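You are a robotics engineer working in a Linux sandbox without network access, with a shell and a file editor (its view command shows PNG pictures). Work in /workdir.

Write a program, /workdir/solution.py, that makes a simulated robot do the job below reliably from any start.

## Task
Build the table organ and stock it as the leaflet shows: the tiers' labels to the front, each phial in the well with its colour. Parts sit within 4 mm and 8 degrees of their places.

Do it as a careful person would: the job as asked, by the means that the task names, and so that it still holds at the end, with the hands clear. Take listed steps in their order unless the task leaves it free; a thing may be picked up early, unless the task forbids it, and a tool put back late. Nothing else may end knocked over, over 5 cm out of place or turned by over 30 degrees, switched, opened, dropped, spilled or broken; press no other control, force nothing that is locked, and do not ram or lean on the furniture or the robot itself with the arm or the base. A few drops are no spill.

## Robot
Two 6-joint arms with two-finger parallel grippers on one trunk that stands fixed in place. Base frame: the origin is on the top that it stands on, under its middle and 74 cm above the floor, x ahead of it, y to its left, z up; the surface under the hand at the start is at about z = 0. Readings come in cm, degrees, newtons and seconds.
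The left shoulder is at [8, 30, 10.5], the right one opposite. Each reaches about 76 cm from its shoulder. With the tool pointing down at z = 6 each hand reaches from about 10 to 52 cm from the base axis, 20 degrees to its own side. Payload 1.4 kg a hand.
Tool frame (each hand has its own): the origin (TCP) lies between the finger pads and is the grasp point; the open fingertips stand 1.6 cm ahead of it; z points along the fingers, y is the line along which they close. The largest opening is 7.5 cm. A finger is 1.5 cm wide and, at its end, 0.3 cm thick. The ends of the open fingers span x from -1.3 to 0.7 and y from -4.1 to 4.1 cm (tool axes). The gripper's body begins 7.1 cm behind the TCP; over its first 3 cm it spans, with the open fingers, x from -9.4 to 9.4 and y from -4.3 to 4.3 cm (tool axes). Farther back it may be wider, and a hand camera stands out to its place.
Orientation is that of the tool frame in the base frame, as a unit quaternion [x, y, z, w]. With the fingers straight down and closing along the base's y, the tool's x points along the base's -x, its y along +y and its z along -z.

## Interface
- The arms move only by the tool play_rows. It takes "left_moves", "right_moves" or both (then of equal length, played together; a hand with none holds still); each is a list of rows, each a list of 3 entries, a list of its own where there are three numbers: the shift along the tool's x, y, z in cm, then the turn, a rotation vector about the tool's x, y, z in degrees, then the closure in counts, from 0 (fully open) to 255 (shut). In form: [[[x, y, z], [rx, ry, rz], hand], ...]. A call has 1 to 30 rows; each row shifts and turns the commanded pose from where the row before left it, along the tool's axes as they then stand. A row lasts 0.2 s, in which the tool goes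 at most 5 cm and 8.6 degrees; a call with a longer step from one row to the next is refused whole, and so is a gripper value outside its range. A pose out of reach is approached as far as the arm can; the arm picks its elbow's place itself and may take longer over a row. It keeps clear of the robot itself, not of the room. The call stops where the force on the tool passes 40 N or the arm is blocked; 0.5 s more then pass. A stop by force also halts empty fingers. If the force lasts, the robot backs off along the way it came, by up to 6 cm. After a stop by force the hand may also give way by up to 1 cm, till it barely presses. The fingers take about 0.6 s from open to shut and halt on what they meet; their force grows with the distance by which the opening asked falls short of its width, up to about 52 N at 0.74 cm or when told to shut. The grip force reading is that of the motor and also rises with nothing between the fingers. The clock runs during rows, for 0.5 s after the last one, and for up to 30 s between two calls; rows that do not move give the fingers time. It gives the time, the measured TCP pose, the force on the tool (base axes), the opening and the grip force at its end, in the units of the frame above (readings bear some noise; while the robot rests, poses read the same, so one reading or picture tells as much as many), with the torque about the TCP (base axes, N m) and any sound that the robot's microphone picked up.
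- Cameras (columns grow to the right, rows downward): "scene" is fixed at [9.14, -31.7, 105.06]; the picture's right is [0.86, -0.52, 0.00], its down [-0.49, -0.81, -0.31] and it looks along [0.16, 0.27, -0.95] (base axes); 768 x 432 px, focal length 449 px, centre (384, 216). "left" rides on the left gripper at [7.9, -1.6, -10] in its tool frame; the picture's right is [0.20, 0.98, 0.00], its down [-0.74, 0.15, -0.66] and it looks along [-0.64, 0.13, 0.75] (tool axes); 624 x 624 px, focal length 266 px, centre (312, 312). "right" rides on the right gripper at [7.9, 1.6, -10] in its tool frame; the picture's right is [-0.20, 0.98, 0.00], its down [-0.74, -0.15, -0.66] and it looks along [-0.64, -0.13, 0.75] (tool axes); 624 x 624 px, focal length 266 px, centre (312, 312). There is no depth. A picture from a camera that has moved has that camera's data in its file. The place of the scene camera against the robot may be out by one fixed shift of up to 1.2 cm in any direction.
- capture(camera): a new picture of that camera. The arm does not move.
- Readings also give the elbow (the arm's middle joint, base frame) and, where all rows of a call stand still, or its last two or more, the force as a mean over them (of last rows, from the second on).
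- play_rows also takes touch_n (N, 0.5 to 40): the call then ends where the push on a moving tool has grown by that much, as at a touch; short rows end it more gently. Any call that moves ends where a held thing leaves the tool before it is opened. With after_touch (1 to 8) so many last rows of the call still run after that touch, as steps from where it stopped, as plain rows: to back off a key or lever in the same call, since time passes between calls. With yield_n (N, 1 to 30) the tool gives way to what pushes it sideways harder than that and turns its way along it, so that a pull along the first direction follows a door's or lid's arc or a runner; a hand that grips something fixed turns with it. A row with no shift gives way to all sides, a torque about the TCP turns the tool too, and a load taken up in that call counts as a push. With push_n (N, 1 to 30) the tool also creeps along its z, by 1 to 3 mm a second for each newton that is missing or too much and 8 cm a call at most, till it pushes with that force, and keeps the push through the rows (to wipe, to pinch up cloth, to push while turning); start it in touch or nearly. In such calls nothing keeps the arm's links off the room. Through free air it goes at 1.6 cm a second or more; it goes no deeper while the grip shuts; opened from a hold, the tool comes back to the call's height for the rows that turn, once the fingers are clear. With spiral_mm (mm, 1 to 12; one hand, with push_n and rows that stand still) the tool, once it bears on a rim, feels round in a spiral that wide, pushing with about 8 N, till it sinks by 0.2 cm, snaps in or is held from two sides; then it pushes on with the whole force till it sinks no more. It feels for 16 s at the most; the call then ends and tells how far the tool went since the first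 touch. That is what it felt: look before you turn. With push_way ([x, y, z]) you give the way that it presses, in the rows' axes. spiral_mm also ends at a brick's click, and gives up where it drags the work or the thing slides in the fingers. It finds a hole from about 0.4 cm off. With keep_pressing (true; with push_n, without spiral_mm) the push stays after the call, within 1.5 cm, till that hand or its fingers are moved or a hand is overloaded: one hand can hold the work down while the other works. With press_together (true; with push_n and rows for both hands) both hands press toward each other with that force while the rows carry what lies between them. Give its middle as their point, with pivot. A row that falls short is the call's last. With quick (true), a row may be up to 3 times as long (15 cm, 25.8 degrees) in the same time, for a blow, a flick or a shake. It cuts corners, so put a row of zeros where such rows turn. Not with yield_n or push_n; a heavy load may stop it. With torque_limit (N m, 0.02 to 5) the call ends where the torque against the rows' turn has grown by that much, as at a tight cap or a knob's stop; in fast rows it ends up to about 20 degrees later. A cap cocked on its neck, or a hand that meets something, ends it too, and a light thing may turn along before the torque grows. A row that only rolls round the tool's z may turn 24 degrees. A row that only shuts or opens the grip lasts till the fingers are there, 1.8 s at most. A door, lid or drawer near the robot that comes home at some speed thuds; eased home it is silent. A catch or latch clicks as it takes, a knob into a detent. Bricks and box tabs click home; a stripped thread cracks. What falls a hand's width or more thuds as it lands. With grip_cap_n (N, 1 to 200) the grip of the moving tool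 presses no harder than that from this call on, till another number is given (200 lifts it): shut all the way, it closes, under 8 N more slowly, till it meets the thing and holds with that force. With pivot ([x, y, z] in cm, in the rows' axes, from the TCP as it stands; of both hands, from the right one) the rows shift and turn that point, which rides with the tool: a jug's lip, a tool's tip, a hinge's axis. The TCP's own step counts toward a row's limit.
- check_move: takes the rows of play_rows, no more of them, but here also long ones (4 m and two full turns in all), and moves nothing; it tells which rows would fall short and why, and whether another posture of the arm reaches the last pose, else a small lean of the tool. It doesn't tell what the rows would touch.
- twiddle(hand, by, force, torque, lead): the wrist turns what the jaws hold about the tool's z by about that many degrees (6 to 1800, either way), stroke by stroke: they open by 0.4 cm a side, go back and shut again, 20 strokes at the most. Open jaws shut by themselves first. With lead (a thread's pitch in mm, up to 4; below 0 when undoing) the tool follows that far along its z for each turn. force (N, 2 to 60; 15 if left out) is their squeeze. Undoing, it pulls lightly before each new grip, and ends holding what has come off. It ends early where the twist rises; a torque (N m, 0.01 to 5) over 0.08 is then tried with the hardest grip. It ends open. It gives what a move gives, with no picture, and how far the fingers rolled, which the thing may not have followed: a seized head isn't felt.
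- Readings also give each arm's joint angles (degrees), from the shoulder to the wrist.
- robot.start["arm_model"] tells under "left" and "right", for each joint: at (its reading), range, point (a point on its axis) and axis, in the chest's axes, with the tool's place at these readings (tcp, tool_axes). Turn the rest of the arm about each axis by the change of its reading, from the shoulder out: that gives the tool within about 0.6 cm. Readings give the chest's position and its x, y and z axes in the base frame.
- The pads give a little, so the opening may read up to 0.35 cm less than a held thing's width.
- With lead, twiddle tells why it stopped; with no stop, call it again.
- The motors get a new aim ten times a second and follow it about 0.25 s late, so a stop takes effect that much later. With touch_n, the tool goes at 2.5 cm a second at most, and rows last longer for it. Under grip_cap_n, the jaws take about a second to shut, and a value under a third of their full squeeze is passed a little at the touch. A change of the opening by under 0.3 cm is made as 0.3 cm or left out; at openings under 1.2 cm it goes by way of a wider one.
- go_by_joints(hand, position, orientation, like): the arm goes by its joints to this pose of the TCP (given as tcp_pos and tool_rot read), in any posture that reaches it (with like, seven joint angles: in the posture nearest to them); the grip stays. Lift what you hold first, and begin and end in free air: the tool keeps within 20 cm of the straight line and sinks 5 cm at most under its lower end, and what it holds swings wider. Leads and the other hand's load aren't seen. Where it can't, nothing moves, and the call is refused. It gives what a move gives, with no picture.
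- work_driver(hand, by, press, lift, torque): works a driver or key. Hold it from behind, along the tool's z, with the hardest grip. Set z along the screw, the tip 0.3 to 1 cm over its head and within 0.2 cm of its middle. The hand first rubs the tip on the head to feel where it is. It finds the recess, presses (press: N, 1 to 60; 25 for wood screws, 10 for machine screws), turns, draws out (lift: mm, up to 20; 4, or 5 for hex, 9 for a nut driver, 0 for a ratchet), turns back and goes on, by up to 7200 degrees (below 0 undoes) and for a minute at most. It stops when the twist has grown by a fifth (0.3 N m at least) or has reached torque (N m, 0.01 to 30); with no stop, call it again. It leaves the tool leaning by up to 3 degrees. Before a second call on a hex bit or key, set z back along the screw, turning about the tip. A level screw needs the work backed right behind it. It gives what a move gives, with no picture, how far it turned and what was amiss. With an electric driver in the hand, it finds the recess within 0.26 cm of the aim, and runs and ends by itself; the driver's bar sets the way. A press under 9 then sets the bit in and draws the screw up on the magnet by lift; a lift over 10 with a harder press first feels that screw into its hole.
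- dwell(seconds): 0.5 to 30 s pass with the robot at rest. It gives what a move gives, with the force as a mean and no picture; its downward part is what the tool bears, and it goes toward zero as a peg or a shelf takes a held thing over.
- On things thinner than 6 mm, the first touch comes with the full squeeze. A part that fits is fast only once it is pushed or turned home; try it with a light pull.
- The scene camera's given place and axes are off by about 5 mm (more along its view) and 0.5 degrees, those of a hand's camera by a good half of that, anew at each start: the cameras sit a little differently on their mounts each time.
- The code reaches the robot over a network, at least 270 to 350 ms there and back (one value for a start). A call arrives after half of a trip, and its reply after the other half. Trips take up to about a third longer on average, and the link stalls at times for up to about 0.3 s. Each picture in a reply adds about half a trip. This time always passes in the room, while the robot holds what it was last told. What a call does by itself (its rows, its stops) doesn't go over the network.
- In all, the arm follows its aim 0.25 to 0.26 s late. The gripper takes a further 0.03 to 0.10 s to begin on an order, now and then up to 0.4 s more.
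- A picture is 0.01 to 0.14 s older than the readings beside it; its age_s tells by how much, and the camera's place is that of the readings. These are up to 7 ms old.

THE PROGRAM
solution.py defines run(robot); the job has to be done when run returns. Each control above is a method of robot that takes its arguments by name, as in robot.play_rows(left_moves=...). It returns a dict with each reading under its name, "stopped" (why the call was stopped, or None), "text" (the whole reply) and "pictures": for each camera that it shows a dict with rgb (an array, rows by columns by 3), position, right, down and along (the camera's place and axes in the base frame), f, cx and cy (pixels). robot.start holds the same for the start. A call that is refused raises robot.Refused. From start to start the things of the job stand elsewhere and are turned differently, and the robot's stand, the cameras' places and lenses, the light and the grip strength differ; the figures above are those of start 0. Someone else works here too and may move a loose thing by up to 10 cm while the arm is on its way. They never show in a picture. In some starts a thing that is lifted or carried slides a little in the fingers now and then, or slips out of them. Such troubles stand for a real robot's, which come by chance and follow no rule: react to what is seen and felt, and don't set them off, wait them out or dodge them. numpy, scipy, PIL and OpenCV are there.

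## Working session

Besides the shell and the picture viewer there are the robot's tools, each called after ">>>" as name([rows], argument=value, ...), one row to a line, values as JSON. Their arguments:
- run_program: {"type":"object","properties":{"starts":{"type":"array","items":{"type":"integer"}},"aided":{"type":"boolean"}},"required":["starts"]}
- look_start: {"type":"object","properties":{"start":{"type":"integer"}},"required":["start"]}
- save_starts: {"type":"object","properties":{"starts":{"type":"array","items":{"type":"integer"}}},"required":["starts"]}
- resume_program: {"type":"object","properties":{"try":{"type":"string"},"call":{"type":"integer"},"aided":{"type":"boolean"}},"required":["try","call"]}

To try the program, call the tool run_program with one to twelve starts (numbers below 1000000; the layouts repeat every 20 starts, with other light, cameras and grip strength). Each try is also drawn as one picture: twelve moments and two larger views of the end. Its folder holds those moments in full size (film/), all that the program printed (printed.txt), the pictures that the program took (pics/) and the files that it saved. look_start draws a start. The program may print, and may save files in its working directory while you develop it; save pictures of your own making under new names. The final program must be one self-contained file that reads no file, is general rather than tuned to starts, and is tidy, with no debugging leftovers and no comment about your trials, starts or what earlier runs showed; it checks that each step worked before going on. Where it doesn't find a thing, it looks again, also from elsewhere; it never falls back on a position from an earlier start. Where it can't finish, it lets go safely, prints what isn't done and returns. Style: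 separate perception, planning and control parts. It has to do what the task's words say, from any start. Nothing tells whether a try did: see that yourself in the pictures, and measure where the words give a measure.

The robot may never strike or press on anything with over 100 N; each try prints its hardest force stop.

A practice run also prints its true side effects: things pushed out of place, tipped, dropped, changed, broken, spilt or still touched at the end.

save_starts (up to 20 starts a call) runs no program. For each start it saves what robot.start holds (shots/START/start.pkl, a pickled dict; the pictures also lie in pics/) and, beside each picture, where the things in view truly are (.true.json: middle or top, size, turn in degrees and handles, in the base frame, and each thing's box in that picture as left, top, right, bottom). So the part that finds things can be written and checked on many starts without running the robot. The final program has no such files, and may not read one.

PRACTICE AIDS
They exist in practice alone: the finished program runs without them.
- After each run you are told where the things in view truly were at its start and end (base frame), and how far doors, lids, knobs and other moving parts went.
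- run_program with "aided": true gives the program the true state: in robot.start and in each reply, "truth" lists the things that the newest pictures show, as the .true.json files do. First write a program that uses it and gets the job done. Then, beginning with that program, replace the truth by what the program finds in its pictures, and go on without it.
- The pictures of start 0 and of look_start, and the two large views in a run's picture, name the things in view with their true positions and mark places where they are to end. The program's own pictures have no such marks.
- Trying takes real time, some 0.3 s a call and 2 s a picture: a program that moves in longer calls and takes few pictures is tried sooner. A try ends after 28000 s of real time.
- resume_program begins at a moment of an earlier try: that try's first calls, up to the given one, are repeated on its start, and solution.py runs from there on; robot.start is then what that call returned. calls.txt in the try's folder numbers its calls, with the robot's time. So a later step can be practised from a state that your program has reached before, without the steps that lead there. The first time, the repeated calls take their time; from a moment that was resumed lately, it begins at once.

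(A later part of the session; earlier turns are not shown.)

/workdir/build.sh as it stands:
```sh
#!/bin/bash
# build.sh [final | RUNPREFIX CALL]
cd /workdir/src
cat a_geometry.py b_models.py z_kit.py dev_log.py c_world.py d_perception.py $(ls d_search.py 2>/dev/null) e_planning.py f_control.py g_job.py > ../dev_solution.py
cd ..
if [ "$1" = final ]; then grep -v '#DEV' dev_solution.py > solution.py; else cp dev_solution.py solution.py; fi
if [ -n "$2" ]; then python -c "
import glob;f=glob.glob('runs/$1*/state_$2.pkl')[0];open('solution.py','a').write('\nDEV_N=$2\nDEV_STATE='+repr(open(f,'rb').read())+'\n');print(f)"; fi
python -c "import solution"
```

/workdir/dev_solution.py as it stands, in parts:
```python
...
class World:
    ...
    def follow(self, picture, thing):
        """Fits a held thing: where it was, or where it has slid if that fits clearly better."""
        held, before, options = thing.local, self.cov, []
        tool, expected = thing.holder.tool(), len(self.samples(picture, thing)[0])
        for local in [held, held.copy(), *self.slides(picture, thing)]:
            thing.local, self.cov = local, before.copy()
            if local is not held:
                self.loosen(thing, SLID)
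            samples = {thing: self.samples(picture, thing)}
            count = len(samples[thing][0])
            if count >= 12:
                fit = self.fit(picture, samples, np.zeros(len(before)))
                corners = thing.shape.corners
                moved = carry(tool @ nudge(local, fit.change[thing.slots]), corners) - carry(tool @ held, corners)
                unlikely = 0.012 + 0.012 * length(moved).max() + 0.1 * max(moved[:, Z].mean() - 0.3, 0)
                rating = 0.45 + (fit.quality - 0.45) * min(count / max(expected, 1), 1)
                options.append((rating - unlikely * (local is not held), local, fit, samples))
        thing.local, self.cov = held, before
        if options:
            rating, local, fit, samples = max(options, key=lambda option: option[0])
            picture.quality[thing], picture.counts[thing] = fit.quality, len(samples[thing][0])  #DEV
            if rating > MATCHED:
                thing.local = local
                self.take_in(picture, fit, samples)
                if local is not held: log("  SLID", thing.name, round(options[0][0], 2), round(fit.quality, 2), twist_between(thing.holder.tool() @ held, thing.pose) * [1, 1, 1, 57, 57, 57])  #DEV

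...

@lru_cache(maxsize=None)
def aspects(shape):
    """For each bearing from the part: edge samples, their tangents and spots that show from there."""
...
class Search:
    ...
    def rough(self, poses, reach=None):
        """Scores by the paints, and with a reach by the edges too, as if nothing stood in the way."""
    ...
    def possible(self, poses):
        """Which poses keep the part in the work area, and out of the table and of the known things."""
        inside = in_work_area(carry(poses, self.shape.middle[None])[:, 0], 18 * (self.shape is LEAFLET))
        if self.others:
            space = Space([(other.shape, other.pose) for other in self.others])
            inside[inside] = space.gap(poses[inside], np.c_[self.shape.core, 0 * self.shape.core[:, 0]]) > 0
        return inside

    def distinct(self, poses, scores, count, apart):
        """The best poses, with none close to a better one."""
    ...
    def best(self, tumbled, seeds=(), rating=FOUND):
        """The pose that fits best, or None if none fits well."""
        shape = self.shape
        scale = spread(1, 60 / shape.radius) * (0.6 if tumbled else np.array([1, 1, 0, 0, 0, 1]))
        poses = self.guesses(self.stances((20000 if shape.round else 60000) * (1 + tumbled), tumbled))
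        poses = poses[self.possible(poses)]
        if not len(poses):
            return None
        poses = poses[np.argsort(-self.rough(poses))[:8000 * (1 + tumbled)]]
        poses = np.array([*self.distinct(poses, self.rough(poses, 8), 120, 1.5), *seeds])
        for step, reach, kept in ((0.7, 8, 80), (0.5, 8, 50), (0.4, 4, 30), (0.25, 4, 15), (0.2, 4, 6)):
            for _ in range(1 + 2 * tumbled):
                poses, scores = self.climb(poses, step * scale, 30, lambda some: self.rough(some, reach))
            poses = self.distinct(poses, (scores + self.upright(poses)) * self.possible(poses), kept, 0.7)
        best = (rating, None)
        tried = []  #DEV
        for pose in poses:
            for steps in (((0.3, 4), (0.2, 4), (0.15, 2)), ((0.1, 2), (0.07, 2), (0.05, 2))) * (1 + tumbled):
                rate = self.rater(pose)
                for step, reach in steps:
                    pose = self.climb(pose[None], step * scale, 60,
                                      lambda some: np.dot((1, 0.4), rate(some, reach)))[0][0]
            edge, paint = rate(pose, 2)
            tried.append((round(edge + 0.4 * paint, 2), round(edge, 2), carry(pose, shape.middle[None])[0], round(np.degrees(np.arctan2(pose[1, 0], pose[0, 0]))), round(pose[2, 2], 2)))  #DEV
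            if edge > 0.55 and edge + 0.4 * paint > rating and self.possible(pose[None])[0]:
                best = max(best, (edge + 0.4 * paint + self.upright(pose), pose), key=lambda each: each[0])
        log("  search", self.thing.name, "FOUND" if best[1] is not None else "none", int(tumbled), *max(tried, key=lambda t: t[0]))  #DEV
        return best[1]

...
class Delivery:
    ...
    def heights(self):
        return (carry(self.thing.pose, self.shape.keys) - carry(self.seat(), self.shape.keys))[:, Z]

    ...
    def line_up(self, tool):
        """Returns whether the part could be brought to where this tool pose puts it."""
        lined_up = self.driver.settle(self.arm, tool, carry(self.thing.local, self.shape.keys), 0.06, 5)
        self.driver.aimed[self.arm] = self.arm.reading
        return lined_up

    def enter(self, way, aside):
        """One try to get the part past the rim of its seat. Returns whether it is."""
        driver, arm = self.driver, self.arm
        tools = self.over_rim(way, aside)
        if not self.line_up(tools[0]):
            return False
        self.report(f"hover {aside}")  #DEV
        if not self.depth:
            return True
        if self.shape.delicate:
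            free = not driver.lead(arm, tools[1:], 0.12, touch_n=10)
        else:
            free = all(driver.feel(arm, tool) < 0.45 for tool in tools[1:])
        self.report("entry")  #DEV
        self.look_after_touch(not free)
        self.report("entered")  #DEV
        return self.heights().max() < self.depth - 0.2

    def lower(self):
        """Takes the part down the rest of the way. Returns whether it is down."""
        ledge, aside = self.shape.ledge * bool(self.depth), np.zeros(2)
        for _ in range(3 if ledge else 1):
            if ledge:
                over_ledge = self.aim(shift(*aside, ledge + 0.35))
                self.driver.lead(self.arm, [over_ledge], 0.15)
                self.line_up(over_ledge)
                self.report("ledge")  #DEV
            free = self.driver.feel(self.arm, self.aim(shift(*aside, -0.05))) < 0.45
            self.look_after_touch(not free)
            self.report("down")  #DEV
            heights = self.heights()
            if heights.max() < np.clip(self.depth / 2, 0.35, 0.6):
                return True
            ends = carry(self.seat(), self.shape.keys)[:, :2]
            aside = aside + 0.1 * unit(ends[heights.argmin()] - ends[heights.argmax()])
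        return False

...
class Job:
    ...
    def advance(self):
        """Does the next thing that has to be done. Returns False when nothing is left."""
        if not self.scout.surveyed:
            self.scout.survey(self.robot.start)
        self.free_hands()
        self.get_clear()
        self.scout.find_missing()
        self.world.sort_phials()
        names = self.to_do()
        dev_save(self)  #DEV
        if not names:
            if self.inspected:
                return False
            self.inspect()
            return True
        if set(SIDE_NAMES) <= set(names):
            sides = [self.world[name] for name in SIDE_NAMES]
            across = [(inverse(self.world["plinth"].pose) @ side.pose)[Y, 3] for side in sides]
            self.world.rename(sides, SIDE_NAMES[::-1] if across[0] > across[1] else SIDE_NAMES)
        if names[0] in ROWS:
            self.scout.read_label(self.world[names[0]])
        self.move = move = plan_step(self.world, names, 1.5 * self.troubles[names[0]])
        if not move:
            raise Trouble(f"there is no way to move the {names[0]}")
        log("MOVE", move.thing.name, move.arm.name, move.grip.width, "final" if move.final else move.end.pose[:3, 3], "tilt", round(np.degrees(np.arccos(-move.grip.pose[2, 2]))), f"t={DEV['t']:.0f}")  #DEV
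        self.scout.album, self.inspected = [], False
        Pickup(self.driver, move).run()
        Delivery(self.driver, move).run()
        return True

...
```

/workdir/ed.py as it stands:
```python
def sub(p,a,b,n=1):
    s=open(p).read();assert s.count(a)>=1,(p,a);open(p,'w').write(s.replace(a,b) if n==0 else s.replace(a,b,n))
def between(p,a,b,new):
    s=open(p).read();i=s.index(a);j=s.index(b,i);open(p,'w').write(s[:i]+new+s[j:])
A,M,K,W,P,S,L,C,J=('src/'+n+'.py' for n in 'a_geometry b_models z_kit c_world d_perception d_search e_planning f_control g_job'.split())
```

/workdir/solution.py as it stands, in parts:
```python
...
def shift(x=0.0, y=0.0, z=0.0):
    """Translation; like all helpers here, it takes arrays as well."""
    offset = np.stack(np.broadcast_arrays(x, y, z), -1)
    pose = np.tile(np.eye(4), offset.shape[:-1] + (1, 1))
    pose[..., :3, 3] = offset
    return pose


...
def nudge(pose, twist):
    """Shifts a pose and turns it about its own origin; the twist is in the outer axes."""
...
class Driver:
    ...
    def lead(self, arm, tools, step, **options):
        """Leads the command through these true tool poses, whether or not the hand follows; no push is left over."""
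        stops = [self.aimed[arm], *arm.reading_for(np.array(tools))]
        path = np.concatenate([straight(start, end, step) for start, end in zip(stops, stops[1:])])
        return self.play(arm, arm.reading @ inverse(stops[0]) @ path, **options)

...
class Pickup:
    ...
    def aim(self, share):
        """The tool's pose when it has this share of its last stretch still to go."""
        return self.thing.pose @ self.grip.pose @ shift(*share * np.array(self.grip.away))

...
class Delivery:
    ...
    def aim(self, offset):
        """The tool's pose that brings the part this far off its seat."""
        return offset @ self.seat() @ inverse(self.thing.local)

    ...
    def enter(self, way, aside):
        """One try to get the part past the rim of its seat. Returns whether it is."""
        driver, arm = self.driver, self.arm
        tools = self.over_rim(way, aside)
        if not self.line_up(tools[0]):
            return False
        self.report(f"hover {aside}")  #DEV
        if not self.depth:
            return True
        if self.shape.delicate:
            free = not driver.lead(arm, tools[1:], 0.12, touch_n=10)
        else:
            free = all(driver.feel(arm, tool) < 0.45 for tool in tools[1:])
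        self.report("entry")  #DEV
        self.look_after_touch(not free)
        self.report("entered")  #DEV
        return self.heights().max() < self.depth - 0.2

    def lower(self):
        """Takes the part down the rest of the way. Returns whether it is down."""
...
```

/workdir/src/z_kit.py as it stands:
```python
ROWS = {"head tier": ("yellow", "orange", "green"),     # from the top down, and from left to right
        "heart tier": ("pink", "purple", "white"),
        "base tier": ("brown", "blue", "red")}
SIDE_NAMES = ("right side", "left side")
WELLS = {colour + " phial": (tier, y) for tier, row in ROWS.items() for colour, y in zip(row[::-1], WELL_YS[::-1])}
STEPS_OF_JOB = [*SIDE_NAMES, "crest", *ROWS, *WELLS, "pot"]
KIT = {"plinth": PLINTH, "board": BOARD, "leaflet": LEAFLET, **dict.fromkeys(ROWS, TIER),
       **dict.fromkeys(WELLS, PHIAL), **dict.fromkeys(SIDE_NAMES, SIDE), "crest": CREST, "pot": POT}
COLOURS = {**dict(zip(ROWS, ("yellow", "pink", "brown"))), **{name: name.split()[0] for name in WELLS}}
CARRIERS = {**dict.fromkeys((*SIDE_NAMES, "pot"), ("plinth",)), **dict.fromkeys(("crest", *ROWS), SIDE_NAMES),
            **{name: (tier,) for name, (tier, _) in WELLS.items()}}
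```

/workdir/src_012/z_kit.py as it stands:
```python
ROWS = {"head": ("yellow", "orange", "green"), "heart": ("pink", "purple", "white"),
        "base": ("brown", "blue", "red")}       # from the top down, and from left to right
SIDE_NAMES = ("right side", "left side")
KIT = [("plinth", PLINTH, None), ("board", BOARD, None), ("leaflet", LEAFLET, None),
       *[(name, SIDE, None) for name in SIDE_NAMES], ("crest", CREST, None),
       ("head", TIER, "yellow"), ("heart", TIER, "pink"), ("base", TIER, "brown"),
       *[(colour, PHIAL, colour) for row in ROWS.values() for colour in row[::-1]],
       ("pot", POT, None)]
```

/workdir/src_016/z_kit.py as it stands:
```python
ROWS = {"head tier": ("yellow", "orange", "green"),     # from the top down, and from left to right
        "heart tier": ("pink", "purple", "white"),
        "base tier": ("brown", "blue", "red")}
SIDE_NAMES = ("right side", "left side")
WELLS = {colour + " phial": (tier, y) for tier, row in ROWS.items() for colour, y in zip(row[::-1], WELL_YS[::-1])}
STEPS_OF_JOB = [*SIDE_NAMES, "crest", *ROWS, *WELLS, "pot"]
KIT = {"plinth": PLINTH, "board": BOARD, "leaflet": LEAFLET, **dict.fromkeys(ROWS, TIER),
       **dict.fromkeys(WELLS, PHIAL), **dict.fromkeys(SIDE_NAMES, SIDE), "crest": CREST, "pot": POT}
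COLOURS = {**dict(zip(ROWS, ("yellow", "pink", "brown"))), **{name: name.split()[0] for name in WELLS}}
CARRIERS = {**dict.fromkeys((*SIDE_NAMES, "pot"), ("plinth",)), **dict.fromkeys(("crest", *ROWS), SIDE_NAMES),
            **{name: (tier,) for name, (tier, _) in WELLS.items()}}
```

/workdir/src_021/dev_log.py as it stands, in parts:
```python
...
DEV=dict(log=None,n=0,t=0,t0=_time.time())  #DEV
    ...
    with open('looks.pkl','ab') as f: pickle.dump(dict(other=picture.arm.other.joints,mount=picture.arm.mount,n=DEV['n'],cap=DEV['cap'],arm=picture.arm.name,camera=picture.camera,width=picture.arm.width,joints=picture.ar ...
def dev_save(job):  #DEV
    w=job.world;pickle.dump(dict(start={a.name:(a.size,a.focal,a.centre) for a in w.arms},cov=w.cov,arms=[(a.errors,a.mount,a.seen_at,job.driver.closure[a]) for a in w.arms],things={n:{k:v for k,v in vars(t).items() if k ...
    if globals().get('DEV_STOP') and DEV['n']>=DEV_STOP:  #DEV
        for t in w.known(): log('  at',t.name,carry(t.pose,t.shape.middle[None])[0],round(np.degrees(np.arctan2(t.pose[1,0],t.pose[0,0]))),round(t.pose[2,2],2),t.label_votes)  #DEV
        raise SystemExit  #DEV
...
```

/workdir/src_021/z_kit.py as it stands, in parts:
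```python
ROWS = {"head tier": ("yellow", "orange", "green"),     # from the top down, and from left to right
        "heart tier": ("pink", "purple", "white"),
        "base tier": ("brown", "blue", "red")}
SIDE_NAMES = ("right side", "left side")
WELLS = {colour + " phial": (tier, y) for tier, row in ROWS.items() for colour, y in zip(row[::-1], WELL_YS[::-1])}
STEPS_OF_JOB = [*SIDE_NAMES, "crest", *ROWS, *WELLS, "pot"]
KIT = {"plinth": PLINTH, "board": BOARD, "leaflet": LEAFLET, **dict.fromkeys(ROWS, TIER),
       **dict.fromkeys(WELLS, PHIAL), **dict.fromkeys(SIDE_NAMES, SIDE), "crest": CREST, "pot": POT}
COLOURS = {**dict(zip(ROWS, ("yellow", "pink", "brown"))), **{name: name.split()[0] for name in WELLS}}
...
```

```bash
cd /workdir; cat > /tmp/e1.py <<'EOF'
from ed import *
sub(S,'''        poses = poses[self.possible(poses)]
        if not len(poses):
            return None
        poses = poses[np.argsort(-self.rough(poses))[:8000 * (1 + tumbled)]]
        poses = np.array([*self.distinct(poses, self.rough(poses, 8), 120, 1.5), *seeds])
''','''        poses = poses[in_batches(self.possible, poses)]
        if not len(poses):
            return None
        poses = poses[np.argsort(-in_batches(self.rough, poses))[:8000 * (1 + tumbled)]]
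        scores = in_batches(partial(self.rough, reach=8), poses)
        poses = np.array([*self.distinct(poses, scores, 120, 1.5), *seeds])
''')
sub(S,'''@lru_cache(maxsize=None)
def aspects''','''def in_batches(function, poses):
    """The function's values for many poses, a few thousand at a time to spare memory."""
    return np.concatenate([function(batch) for batch in np.array_split(poses, 1 + len(poses) // 3000)])


@lru_cache(maxsize=None)
def aspects''')
sub(P,'unlikely = 0.012 + 0.012','unlikely = 0.03 + 0.012')
sub(C,'''        return self.heights().max() < self.depth - 0.2
''','''        return self.heights().max() < self.depth - (0.55 if self.shape.delicate else 0.2)
''')
sub(C,'''                self.line_up(over_ledge)
''','''                if not self.line_up(over_ledge):
                    return False
''')
sub('src/dev_log.py','''def dev_save(job):  #DEV
''','''def dev_save(job):  #DEV
    import resource;DEV['rss']=resource.getrusage(0).ru_maxrss//1024  #DEV
''')
sub(J,'''f"t={DEV['t']:.0f}")''','''f"t={DEV['t']:.0f} rss={DEV.get('rss')}")''')
EOF
python /tmp/e1.py; grep -n -B3 -A40 'MOVE crest' runs/021_start77/log.txt | cut -c1-220 | head -120
```

```text
83- 83   down [0.18 0.03 0.13 0.18 0.05 0.11] [0.59 0.08 0.08] [-3.8  1.3  3. ]
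84- 86   look l [ 0.02  0.06 -0.04] [0.19 0.   0.17] 9 
85- 86   placed [0.05 0.   0.05] [0.38 0.1  0.01]
86: 86 MOVE crest right 0.72 final tilt 50 t=182
87- 89   look r [ 0.03 -0.06 -0.11] [-0.48 -0.25  0.21] 9 
88- 91   look r [-0.06  0.07 -0.05] [ 0.08 -0.09  0.31] 8 
89- 93   look r [ 0.   -0.03  0.  ] [ 0.    0.01 -0.07] 8 
90- 96   look r [-0.03 -0.01  0.02] [-0.02  0.03 -0.  ] 8 
91- 96   before grip [ 0.06  0.03 -0.09]
92- 97   width 0.7 0.72
93- 99   SLID crest 0.57 0.65 [ 0.06 -0.03 -0.26  0.68  1.72 -0.57]
94-100   look r [ 0.01 -0.01 -0.04] [-0.04  0.01 -0.07] 8 cres:65/144
95-100   in hand [ 0.19 -0.03  0.3 ] [-0.01  1.71  0.91] 0.7
96-102   look r [-0.35  0.13  0.15] [-0.18  1.37 -0.19] 15 cres:61/141 righ:36/18
97-105   look l [-0.04  0.03  0.03] [-0.03 -0.05  0.18] 9 cres:69/122
98-106   look r [ 0.11  0.01 -0.01] [-0.27  0.13  0.11] 16 cres:66/139
99-110   hover (0, 0, 0) [ 0.43 -0.01  2.8   0.46 -0.01  2.78] [  0.32 -24.99  -0.12] [2.8 1.4 0.3]
100-112   entry [-0.13  0.31  1.81 -0.28  0.3   2.11] [ 0.99 -0.92  0.47] [-2.2 -0.4  0.1]
101-113   look l [-0.01 -0.01  0.  ] [ 0.01  0.02 -0.03] 9 cres:67/124
102-114   look r [-0.02  0.11  0.05] [0.15 0.05 0.33] 15 cres:60/134 pot:42/14
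103-114   entered [-0.04  0.47  1.88 -0.46  0.45  2.42] [ 1.77 -0.79  1.35] [-2.2 -0.4  0.1]
104-116   look l [-0.01  0.    0.01] [ 0.01 -0.   -0.01] 9 cres:66/123
105-116   SLID crest 0.61 0.63 [ 0.03 -0.05 -0.23 -1.56  0.44 -0.5 ]
106-117   look r [-0.    0.01 -0.01] [-0.05  0.03 -0.02] 15 cres:63/143 pot:47/14
107-118   SLID crest 0.69 0.71 [ 0.04 -0.22  0.13  1.02 -1.35  0.69]
108-119   look l [-0.   -0.    0.01] [ 0.    0.   -0.01] 9 cres:71/121
109-119   SLID crest 0.51 0.65 [-0.01  0.24 -0.11 -0.61  0.81 -0.5 ]
110-120   look r [ 0.06 -0.09 -0.02] [-0.24 -0.07 -0.21] 16 cres:65/146 pot:52/32
111-125   hover (0, 0, 0) [0.41 0.04 2.83 0.39 0.04 2.78] [  0.13 -25.16   0.09] [ 0.8  0.4 -0.2]
112-127   entry [-0.    0.13  1.73 -0.05  0.13  1.91] [ 0.59 -1.4   0.16] [-2.  -1.5 -0.8]
113-128   look l [-0. -0.  0.] [-0.    0.01 -0.01] 9 cres:66/122
114-128   SLID crest 0.59 0.62 [-0.    0.   -0.22 -1.44  0.71 -0.19]
115-129   look r [-0.03  0.08  0.03] [0.2  0.04 0.18] 15 cres:62/137 pot:44/15
116-129   entered [-0.02  0.27  1.82 -0.22  0.27  2.03] [ 0.7  -0.9   0.66] [-2.  -1.5 -0.8]
117-131     held off [ 0.01 -0.23 -0.35] [-2.8 -1.3  0.6]
118-131   ledge [ 0.1   0.32  1.54 -0.09  0.31  1.95] [ 1.34 -0.25  0.61] [-2.8 -1.3  0.6]
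119-132     push True [ 0.06 -0.82 -1.59] [-1.1  0.2 -0.5]
120-133     push True [ 0.05 -0.92 -1.51] [1.1 1.4 0.8]
121-134     push True [ 0.16 -0.95 -1.5 ] [-2.2 -1.2 -0.8]
122-135   look l [-0.01 -0.01  0.  ] [-0.02  0.01  0.03] 9 cres:66/129
123-135   SLID crest 0.59 0.63 [-0.    0.02 -0.15 -1.46  0.3  -0.51]
124-136   look r [-0.   -0.01  0.02] [-0.    0.03 -0.09] 16 cres:63/118 pot:52/15
125-136   down [ 0.03  1.14  0.85 -0.38  1.07  2.26] [ 4.59 -0.62  1.31] [-2.2 -1.2 -0.8]
126-138     held off [ 0.06 -0.34 -0.38] [-2.4 -1.   3.2]
```

```bash
cd /workdir; cat > /tmp/e1.py <<'EOF'
from ed import *
sub(C,'''        if self.shape.delicate:
            free = not driver.lead(arm, tools[1:], 0.12, touch_n=10)
''','''        if self.shape.delicate:
            # A slanting hand lets the far end ride up, so that end is led a little lower.
            slant = np.cross([0, 0, 1], self.aim(shift())[:3, Z])
            tools[1:-1] = nudge(tools[1:-1], np.r_[0, 0, 0, 0.02 * slant])
            free = not driver.lead(arm, tools[1:], 0.12, touch_n=10)
''')
EOF
python /tmp/e1.py; ./build.sh 021_start77 86; echo "DEV_LOOP=8" >> solution.py
```

```text
runs/021_start77/state_86.pkl
```

>>> resume_program(try="021_start77", call=86)

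```text
start 77: the program ran to its end; ended at 501 s after 181 calls; force stops 0; side effects: pupil crest is still touched; picture: runs/022_start77/film.png
truly, at the start (base frame, cm): stepped organ side middle [34.5, 15.5, 8.7], turned -90.0 degrees; stepped organ side middle [34.5, 20.0, 8.7], turned -90.0 degrees; organ crest board middle [34.5, -13.5, 3.4], turned 0.0 degrees; base note tier middle [34.5, -27.3, 2.1], turned -180.0 degrees; brown capped phial middle [31.2, 32.0, 4.2], turned -90.0 degrees; blue capped phial middle [38.8, 40.0, 4.2], turned -98.0 degrees; red capped phial middle [25.0, 26.0, 4.2], turned -90.0 degrees; heart note tier middle [34.5, -35.1, 2.1], turned -180.0 degrees; pink capped phial middle [39.4, 25.4, 4.2], turned 42.0 degrees; purple capped phial middle [25.0, 38.0, 4.2], turned -90.0 degrees; white capped phial middle [31.2, 26.0, 4.2], turned -90.0 degrees; head note tier middle [34.5, -19.5, 2.1], turned -180.0 degrees; yellow capped phial middle [37.4, 32.0, 4.2], turned -90.0 degrees; orange capped phial middle [26.6, 32.1, 4.2], turned 127.0 degrees; green capped phial middle [31.2, 38.0, 4.2], turned -90.0 degrees; china blotter pot middle [42.0, 35.0, 4.3], turned -134.0 degrees
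truly, at the end (base frame, cm): stepped organ side middle [35.5, -7.8, 10.3], turned -90.0 degrees; stepped organ side middle [35.4, 9.8, 10.3], turned -90.0 degrees; organ crest board middle [42.9, 1.0, 20.8], turned 91.0 degrees; base note tier middle [34.5, -27.3, 2.1], turned -180.0 degrees; brown capped phial middle [31.2, 32.0, 4.2], turned -90.0 degrees; blue capped phial middle [38.8, 40.0, 4.2], turned -97.0 degrees; red capped phial middle [25.0, 26.0, 4.2], turned -90.0 degrees; heart note tier middle [34.5, -35.1, 2.1], turned -180.0 degrees; pink capped phial middle [39.4, 25.4, 4.2], turned 42.0 degrees; purple capped phial middle [25.0, 38.0, 4.2], turned -90.0 degrees; white capped phial middle [31.2, 26.0, 4.2], turned -90.0 degrees; head note tier middle [34.5, -19.5, 2.1], turned -180.0 degrees; yellow capped phial middle [37.4, 32.0, 4.2], turned -90.0 degrees; orange capped phial middle [26.6, 32.1, 4.2], turned 127.0 degrees; green capped phial middle [31.2, 38.0, 4.2], turned -90.0 degrees; china blotter pot middle [42.0, 35.0, 4.3], turned -134.0 degrees
```

```bash
cd /workdir; ls runs | tail -3; grep -E 'RESULT|entered|ledge|down|held off|TROUBLE|SLID' runs/022_start77/log.txt | cut -c1-200
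```

```text
021_start77
021_start79
022_start77
 26   entered [-0.07  0.23  1.58 -0.01  0.23  1.65] [ 0.24 -0.78 -0.23] [-2.5 -1.  -1.1]
 28   ledge [ 0.01 -0.    1.46  0.   -0.    1.44] [-0.08 -0.03  0.01] [3.5 1.  0.5]
 30   SLID crest 0.54 0.58 [ 0.01 -0.07  0.01  0.21 -0.66 -0.1 ]
 31   down [ 0.03 -0.12 -0.02  0.07 -0.12 -0.03] [-0.02 -0.75 -0.12] [2.  1.7 3.4]
 31 RESULT True
 44   entered [-0.12  0.21  2.48  0.01  0.22  2.28] [-0.64 -1.85 -0.4 ] [-1.5  0.8  4.5]
 44 RESULT False
 57   entered [-0.    0.01  1.78  0.04  0.01  1.74] [-0.11 -0.91 -0.13] [-1.6 -0.8 -1.5]
 62   ledge [ 0.05 -0.    1.4   0.03 -0.    1.43] [0.07 0.06 0.06] [1.2 0.3 0.9]
 67   down [0.01 0.03 0.12 0.06 0.03 0.15] [ 0.09  0.01 -0.18] [-1.9 -0.9  0.1]
 67 RESULT True
 81   entered [-0.06  0.17  1.59  0.03  0.17  1.76] [ 0.56 -0.97 -0.32] [-1.3 -1.2 -2.5]
 87   ledge [ 0.02 -0.02  1.37  0.03 -0.02  1.39] [ 0.07 -0.05 -0.06] [-0.6  0.5 -1.4]
 91   SLID crest 0.58 0.62 [-0.07 -0.16  0.14 -1.04  0.95 -0.17]
 92   down [-0.09 -0.13  0.35 -0.02 -0.13 -0.01] [-1.18  0.95 -0.24] [-1.8 -0.4 -0.5]
 92 RESULT True
104   entered [-0.01  0.09  1.27  0.06  0.09  1.35] [ 0.26 -1.09 -0.25] [3.8 1.8 1.6]
106   ledge [-0.05  0.01  1.36 -0.03  0.01  1.31] [-0.14 -0.13 -0.06] [2.8 1.2 1. ]
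111   down [ 0.02 -0.03  0.09  0.06 -0.03  0.12] [ 0.1   0.02 -0.15] [-3.2 -1.2 -0.8]
111 RESULT True
124   entered [-0.    0.08  1.66  0.09  0.08  1.57] [-0.26 -1.06 -0.29] [-1.4  1.1 -1.8]
129   ledge [0.02 0.03 1.38 0.02 0.03 1.32] [-0.18 -0.06  0.01] [-2.8 -0.6 -2.8]
134   down [0.   0.02 0.09 0.07 0.02 0.18] [ 0.33 -0.24 -0.23] [-1.8  0.3  1.6]
134 RESULT True
146   entered [0.01 0.08 1.62 0.05 0.08 1.73] [ 0.38 -1.44 -0.14] [-0.7 -0.7 -0.9]
150   ledge [0.01 0.   1.28 0.02 0.   1.29] [ 0.01 -0.09 -0.02] [ 1.5  0.7 -1.1]
155   down [-0.01  0.06  0.11  0.02  0.06  0.17] [ 0.2  -0.16 -0.11] [-3.2 -0.3  1.7]
155 RESULT True
170   entered [-0.    0.06  1.7   0.08  0.06  1.68] [-0.06 -0.52 -0.25] [2.9 1.6 1.5]
174   ledge [0.03 0.03 1.39 0.02 0.03 1.39] [ 0.02 -0.23  0.06] [1.9 1.2 0.6]
178   down [ 0.02 -0.07  0.07  0.06 -0.07  0.14] [ 0.21 -0.03 -0.16] [0.6 0.2 4. ]
178 RESULT True
```

```bash
cd /workdir; ./build.sh; rm -rf src_022; cp -r src src_022
```

```text
(no output)
```

>>> run_program(starts=[91,95,96,87,83,84])

```text
start 91: the program ran to its end; ended at 1118 s after 617 calls; force stops 0; side effects: none; picture: runs/023_start91/film.png
truly, at the start (base frame, cm): stepped organ side middle [34.5, 5.5, 8.7], turned -90.0 degrees; stepped organ side middle [34.5, 10.0, 8.7], turned -90.0 degrees; organ crest board middle [47.3, -3.8, 3.4], turned 89.0 degrees; base note tier middle [34.5, -37.3, 2.1], turned -180.0 degrees; brown capped phial middle [30.9, 20.9, 4.2], turned -10.0 degrees; blue capped phial middle [37.4, 28.0, 4.2], turned -90.0 degrees; red capped phial middle [25.0, 16.0, 4.2], turned -90.0 degrees; heart note tier middle [38.8, -47.9, 2.1], turned 179.0 degrees; pink capped phial middle [37.4, 16.0, 4.2],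 turned -90.0 degrees; purple capped phial middle [25.0, 28.0, 4.2], turned -90.0 degrees; white capped phial middle [32.3, 14.8, 4.2], turned -67.0 degrees; head note tier middle [34.5, -29.5, 2.1], turned -180.0 degrees; yellow capped phial middle [37.4, 22.0, 4.2], turned -90.0 degrees; orange capped phial middle [23.8, 22.7, 4.2], turned -169.0 degrees; green capped phial middle [31.2, 28.0, 4.2], turned -90.0 degrees; china blotter pot middle [53.4, 16.5, 1.4], turned -89.0 degrees
truly, at the end (base frame, cm): stepped organ side middle [35.6, -17.8, 10.3], turned -90.0 degrees; stepped organ side middle [35.5, -0.2, 10.3], turned -90.0 degrees; organ crest board middle [43.0, -8.9, 17.5], turned 90.0 degrees; base note tier middle [29.4, -9.1, 6.1], turned -90.0 degrees; brown capped phial middle [29.4, -4.1, 8.7], turned -1.0 degrees; blue capped phial middle [29.5, -9.2, 8.7], turned -103.0 degrees; red capped phial middle [29.5, -14.1, 8.7], turned -139.0 degrees; heart note tier middle [34.4, -9.0, 8.7], turned -90.0 degrees; pink capped phial middle [34.3, -4.1, 11.3], turned -81.0 degrees; purple capped phial middle [34.4, -9.1, 11.3], turned -56.0 degrees; white capped phial middle [34.5, -14.1, 11.3], turned -100.0 degrees; head note tier middle [39.4, -9.0, 11.3], turned -90.0 degrees; yellow capped phial middle [39.5, -4.0, 13.9], turned -89.0 degrees; orange capped phial middle [39.5, -9.0, 13.9], turned 122.0 degrees; green capped phial middle [39.5, -14.1, 13.9], turned -133.0 degrees; china blotter pot middle [24.3, -9.0, 5.9], turned -177.0 degrees
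The organ is built and stocked.

start 95: the program ran to its end; ended at 1107 s after 636 calls; force stops 0; side effects: none; picture: runs/023_start95/film.png
truly, at the start (base frame, cm): stepped organ side middle [34.5, 5.5, 8.7], turned -90.0 degrees; stepped organ side middle [34.5, 10.0, 8.7], turned -90.0 degrees; organ crest board middle [34.5, -23.5, 3.4], turned 0.0 degrees; base note tier middle [34.5, -37.3, 2.1], turned -180.0 degrees; brown capped phial middle [31.2, 22.0, 4.2], turned -90.0 degrees; blue capped phial middle [37.8, 29.0, 4.2], turned 174.0 degrees; red capped phial middle [26.0, 15.1, 4.2], turned 103.0 degrees; heart note tier middle [34.5, -45.1, 2.1], turned -180.0 degrees; pink capped phial middle [37.4, 16.0, 4.2], turned -90.0 degrees; purple capped phial middle [26.7, 28.9, 4.2], turned -132.0 degrees; white capped phial middle [31.2, 16.0, 4.2], turned -90.0 degrees; head note tier middle [34.5, -29.5, 2.1], turned -180.0 degrees; yellow capped phial middle [37.4, 22.0, 4.2], turned -90.0 degrees; orange capped phial middle [26.0, 23.7, 4.2], turned 170.0 degrees; green capped phial middle [31.2, 28.0, 4.2], turned -90.0 degrees; china blotter pot middle [51.7, 22.8, 1.4], turned 81.0 degrees
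truly, at the end (base frame, cm): stepped organ side middle [35.6, -17.8, 10.3], turned -90.0 degrees; stepped organ side middle [35.4, -0.2, 10.3], turned -90.0 degrees; organ crest board middle [42.9, -8.9, 17.5], turned 90.0 degrees; base note tier middle [29.4, -9.0, 6.1], turned -90.0 degrees; brown capped phial middle [29.4, -4.1, 8.7], turned -83.0 degrees; blue capped phial middle [29.4, -9.0, 8.7], turned 157.0 degrees; red capped phial middle [29.5, -14.0, 8.7], turned 57.0 degrees; heart note tier middle [34.3, -9.1, 8.7], turned -90.0 degrees; pink capped phial middle [34.4, -4.1, 11.3], turned -78.0 degrees; purple capped phial middle [34.3, -9.1, 11.3], turned -107.0 degrees; white capped phial middle [34.3, -14.1, 11.3], turned -104.0 degrees; head note tier middle [39.4, -9.0, 11.3], turned -90.0 degrees; yellow capped phial middle [39.4, -4.0, 13.9], turned -77.0 degrees; orange capped phial middle [39.4, -9.0, 13.9], turned 115.0 degrees; green capped phial middle [39.5, -14.0, 13.9], turned 169.0 degrees; china blotter pot middle [24.2, -9.1, 5.9], turned 88.0 degrees
The organ is built and stocked.

start 96: the program ran to its end; ended at 1089 s after 616 calls; force stops 0; side effects: none; picture: runs/023_start96/film.png
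truly, at the start (base frame, cm): stepped organ side middle [34.5, 5.5, 8.7], turned -90.0 degrees; stepped organ side middle [34.5, 10.0, 8.7], turned -90.0 degrees; organ crest board middle [34.5, -23.5, 3.4], turned 0.0 degrees; base note tier middle [34.5, -37.3, 2.1], turned -180.0 degrees; brown capped phial middle [31.2, 22.0, 4.2], turned -90.0 degrees; blue capped phial middle [37.4, 28.0, 4.2], turned -90.0 degrees; red capped phial middle [26.4, 16.9, 4.2], turned -61.0 degrees; heart note tier middle [34.5, -45.1, 2.1], turned -180.0 degrees; pink capped phial middle [37.4, 16.0, 4.2], turned -90.0 degrees; purple capped phial middle [26.2, 26.7, 4.2], turned -106.0 degrees; white capped phial middle [31.2, 16.0, 4.2], turned -90.0 degrees; head note tier middle [34.5, -29.5, 2.1], turned -180.0 degrees; yellow capped phial middle [37.4, 22.0, 4.2], turned -90.0 degrees; orange capped phial middle [25.0, 22.0, 4.2], turned -90.0 degrees; green capped phial middle [31.2, 28.0, 4.2], turned -90.0 degrees; china blotter pot middle [52.3, 17.4, 1.4], turned -90.0 degrees
truly, at the end (base frame, cm): stepped organ side middle [35.5, -17.8, 10.3], turned -90.0 degrees; stepped organ side middle [35.5, -0.2, 10.3], turned -90.0 degrees; organ crest board middle [42.9, -8.9, 17.5], turned 90.0 degrees; base note tier middle [29.3, -8.9, 6.1], turned -90.0 degrees; brown capped phial middle [29.4, -3.9, 8.7], turned -96.0 degrees; blue capped phial middle [29.4, -9.0, 8.7], turned -101.0 degrees; red capped phial middle [29.4, -13.9, 8.7], turned -107.0 degrees; heart note tier middle [34.3, -9.0, 8.7], turned -90.0 degrees; pink capped phial middle [34.3, -4.1, 11.3], turned -81.0 degrees; purple capped phial middle [34.2, -9.1, 11.3], turned -144.0 degrees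; white capped phial middle [34.4, -14.0, 11.3], turned -157.0 degrees; head note tier middle [39.3, -9.0, 11.3], turned -90.0 degrees; yellow capped phial middle [39.3, -4.1, 13.9], turned -90.0 degrees; orange capped phial middle [39.3, -9.1, 13.9], turned 173.0 degrees; green capped phial middle [39.2, -14.1, 13.9], turned -143.0 degrees; china blotter pot middle [24.3, -9.1, 5.9], turned 137.0 degrees
The organ is built and stocked.

start 87: the program ran to its end; ended at 902 s after 526 calls; force stops 0; side effects: none; picture: runs/023_start87/film.png
truly, at the start (base frame, cm): stepped organ side middle [34.5, 10.5, 8.7], turned -90.0 degrees; stepped organ side middle [34.5, 15.0, 8.7], turned -90.0 degrees; organ crest board middle [34.5, -18.5, 3.4], turned 0.0 degrees; base note tier middle [34.5, -32.3, 2.1], turned -180.0 degrees; brown capped phial middle [31.2, 27.0, 4.2], turned -90.0 degrees; blue capped phial middle [37.4, 33.0, 4.2], turned -90.0 degrees; red capped phial middle [26.5, 21.9, 4.2], turned 126.0 degrees; heart note tier middle [33.5, -41.0, 2.1], turned -171.0 degrees; pink capped phial middle [37.4, 21.0, 4.2], turned -90.0 degrees; purple capped phial middle [25.0, 33.0, 4.2], turned -90.0 degrees; white capped phial middle [31.2, 21.0, 4.2], turned -90.0 degrees; head note tier middle [34.5, -24.5, 2.1], turned -180.0 degrees; yellow capped phial middle [36.1, 25.4, 4.2], turned 96.0 degrees; orange capped phial middle [25.0, 27.0, 4.2], turned -90.0 degrees; green capped phial middle [31.2, 33.0, 4.2], turned -90.0 degrees; china blotter pot middle [43.6, 20.8, 4.3], turned 9.0 degrees
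truly, at the end (base frame, cm): stepped organ side middle [35.5, -12.8, 10.3], turned -90.0 degrees; stepped organ side middle [35.5, 4.8, 10.3], turned -90.0 degrees; organ crest board middle [42.9, -3.8, 17.5], turned 90.0 degrees; base note tier middle [29.4, -4.0, 6.1], turned -90.0 degrees; brown capped phial middle [29.4, 0.9, 8.7], turned -111.0 degrees; blue capped phial middle [29.4, -4.1, 8.7], turned -114.0 degrees; red capped phial middle [29.5, -9.0, 8.7], turned 74.0 degrees; heart note tier middle [34.3, -4.0, 8.7], turned -90.0 degrees; pink capped phial middle [34.2, 1.0, 11.3], turned -81.0 degrees; purple capped phial middle [34.2, -4.0, 11.3], turned -145.0 degrees; white capped phial middle [34.3, -9.1, 11.3], turned -101.0 degrees; head note tier middle [39.4, -4.0, 11.3], turned -90.0 degrees; yellow capped phial middle [39.4, 0.9, 13.9], turned 126.0 degrees; orange capped phial middle [39.4, -4.1, 13.9], turned -40.0 degrees; green capped phial middle [39.4, -9.1, 13.9], turned -103.0 degrees; china blotter pot middle [24.3, -4.0, 5.9], turned 26.0 degrees
The organ is built and stocked.

start 83: the program ran to its end; ended at 965 s after 540 calls; force stops 0; side effects: none; picture: runs/023_start83/film.png
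truly, at the start (base frame, cm): stepped organ side middle [29.5, 0.5, 8.7], turned -90.0 degrees; stepped organ side middle [29.5, 5.0, 8.7], turned -90.0 degrees; organ crest board middle [29.5, -28.5, 3.4], turned 0.0 degrees; base note tier middle [29.5, -42.3, 2.1], turned -180.0 degrees; brown capped phial middle [25.6, 16.1, 4.2], turned 92.0 degrees; blue capped phial middle [32.4, 23.0, 4.2], turned -90.0 degrees; red capped phial middle [20.0, 11.0, 4.2], turned -90.0 degrees; heart note tier middle [29.5, -50.1, 2.1], turned -180.0 degrees; pink capped phial middle [33.0, 10.0, 4.2], turned 4.0 degrees; purple capped phial middle [20.0, 23.0, 4.2], turned -90.0 degrees; white capped phial middle [26.5, 9.9, 4.2], turned 38.0 degrees; head note tier middle [29.5, -34.5, 2.1], turned -180.0 degrees; yellow capped phial middle [32.9, 15.6, 4.2], turned 12.0 degrees; orange capped phial middle [20.0, 17.0, 4.2], turned -90.0 degrees; green capped phial middle [26.2, 23.0, 4.2], turned -90.0 degrees; china blotter pot middle [40.7, 14.1, 4.3], turned -58.0 degrees
truly, at the end (base frame, cm): stepped organ side middle [30.5, -22.8, 10.3], turned -90.0 degrees; stepped organ side middle [30.5, -5.2, 10.3], turned -90.0 degrees; organ crest board middle [37.9, -13.9, 17.5], turned 90.0 degrees; base note tier middle [24.4, -14.0, 6.1], turned -90.0 degrees; brown capped phial middle [24.4, -9.1, 8.7], turned 95.0 degrees; blue capped phial middle [24.4, -14.1, 8.7], turned -94.0 degrees; red capped phial middle [24.4, -19.1, 8.7], turned -139.0 degrees; heart note tier middle [29.4, -14.0, 8.7], turned -90.0 degrees; pink capped phial middle [29.4, -9.0, 11.3], turned 19.0 degrees; purple capped phial middle [29.5, -14.0, 11.3], turned -166.0 degrees; white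 capped phial middle [29.4, -19.0, 11.3], turned -7.0 degrees; head note tier middle [34.3, -14.0, 11.3], turned -90.0 degrees; yellow capped phial middle [34.3, -9.1, 13.9], turned -57.0 degrees; orange capped phial middle [34.4, -14.1, 13.9], turned -153.0 degrees; green capped phial middle [34.4, -19.1, 13.9], turned -62.0 degrees; china blotter pot middle [19.3, -14.0, 5.9], turned -48.0 degrees
The organ is built and stocked.

start 84: the program ran to its end; ended at 930 s after 540 calls; force stops 0; side effects: none; picture: runs/023_start84/film.png
truly, at the start (base frame, cm): stepped organ side middle [34.5, 5.5, 8.7], turned -90.0 degrees; stepped organ side middle [34.5, 10.0, 8.7], turned -90.0 degrees; organ crest board middle [47.7, -18.3, 3.4], turned -90.0 degrees; base note tier middle [34.5, -37.3, 2.1], turned -180.0 degrees; brown capped phial middle [31.2, 22.0, 4.2], turned -90.0 degrees; blue capped phial middle [37.2, 27.1, 4.2], turned 77.0 degrees; red capped phial middle [25.0, 16.0, 4.2], turned -90.0 degrees; heart note tier middle [34.5, -45.1, 2.1], turned -180.0 degrees; pink capped phial middle [35.9, 15.8, 4.2], turned 79.0 degrees; purple capped phial middle [25.0, 28.0, 4.2], turned -90.0 degrees; white capped phial middle [29.9, 14.4, 4.2], turned -120.0 degrees; head note tier middle [34.5, -29.5, 2.1], turned -180.0 degrees; yellow capped phial middle [37.4, 22.0, 4.2], turned -90.0 degrees; orange capped phial middle [25.0, 22.0, 4.2], turned -90.0 degrees; green capped phial middle [31.2, 28.0, 4.2], turned -90.0 degrees; china blotter pot middle [43.1, 14.3, 4.3], turned 160.0 degrees
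truly, at the end (base frame, cm): stepped organ side middle [35.5, -17.9, 10.3], turned -90.0 degrees; stepped organ side middle [35.5, -0.2, 10.3], turned -90.0 degrees; organ crest board middle [42.9, -8.9, 17.5], turned -90.0 degrees; base note tier middle [29.4, -9.1, 6.1], turned -90.0 degrees; brown capped phial middle [29.5, -4.1, 8.7], turned -92.0 degrees; blue capped phial middle [29.5, -9.1, 8.7], turned 61.0 degrees; red capped phial middle [29.5, -14.1, 8.7], turned -137.0 degrees; heart note tier middle [34.4, -9.1, 8.7], turned -90.0 degrees; pink capped phial middle [34.4, -4.1, 11.3], turned 89.0 degrees; purple capped phial middle [34.4, -9.1, 11.3], turned -134.0 degrees; white capped phial middle [34.4, -14.1, 11.3], turned -176.0 degrees; head note tier middle [39.4, -9.1, 11.3], turned -90.0 degrees; yellow capped phial middle [39.5, -4.1, 13.9], turned -3.0 degrees; orange capped phial middle [39.4, -9.1, 13.9], turned -158.0 degrees; green capped phial middle [39.4, -14.1, 13.9], turned -135.0 degrees; china blotter pot middle [24.3, -9.0, 5.9], turned 175.0 degrees
The organ is built and stocked.
```

```bash
cd /workdir; for r in runs/023_*; do echo == $r $(grep -o 'rss=[0-9]*' $r/log.txt | tail -1); grep -E 'TROUBLE|STOP|SOUND|SET DOWN|hover \((-?0\.1|0, -?0\.1)|held off' $r/log.txt | cut -c1-170; echo SLID $(grep -c SLID $r/log.txt) refit $(grep -c refit $r/log.txt) MISSING $(grep -c MISSING $r/log.txt); done
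```

```text
== runs/023_start83 rss=444
 96   STOP stopped in row 3 (right hand): the held thing left the tool; the commanded pose is now the measured one
 97 TROUBLE the crest slipped out of the hand
214   STOP stopped in row 12 (right hand): the held thing left the tool; the commanded pose is now the measured one
215 TROUBLE the base tier slipped out of the hand
SLID 1 refit 2 MISSING 5
== runs/023_start84 rss=446
167   STOP stopped in row 5 (right hand): the held thing left the tool; the commanded pose is now the measured one
168 TROUBLE the heart tier slipped out of the hand
178 TROUBLE the heart tier isn't where it was
SLID 1 refit 2 MISSING 3
== runs/023_start87 rss=428
SLID 0 refit 0 MISSING 0
== runs/023_start91 rss=504
 55 TROUBLE the pot isn't where it was
 65 TROUBLE the pot isn't where it was
223   STOP stopped in row 7 (right hand): the held thing left the tool; the commanded pose is now the measured one
224 TROUBLE the heart tier slipped out of the hand
260 TROUBLE the base tier isn't where it was
SLID 3 refit 7 MISSING 9
== runs/023_start95 rss=437
143   hover (0.13, 0, -0.05) [ 0.6   0.    2.78  0.55 -0.    2.8 ] [  0.39 -24.99   0.11] [ 0.5  0.  -0.6]
153   hover (-0.13, 0, 0.05) [ 0.28 -0.01  3.03  0.28 -0.01  3.  ] [  0.24 -24.4    0.01] [ 1.5 -0.2  0.6]
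165   hover (0, 0.13, 0) [0.48 0.14 2.8  0.49 0.14 2.85] [  0.52 -24.85  -0.11] [ 0.6 -0.1 -1.1]
SLID 1 refit 0 MISSING 0
== runs/023_start96 rss=539
130   hover (0.13, 0, -0.05) [0.63 0.01 2.79 0.57 0.01 2.79] [  0.04 -25.03   0.21] [ 0.8 -0.5  0.2]
209 TROUBLE the base tier isn't where it was
281     held off [ 0.05 -0.08 -0.35] [-0.3 -2.7 -0.9]
282 TROUBLE something keeps the hand from the orange phial
552 TROUBLE something keeps the hand from the pot
SLID 2 refit 3 MISSING 1
```

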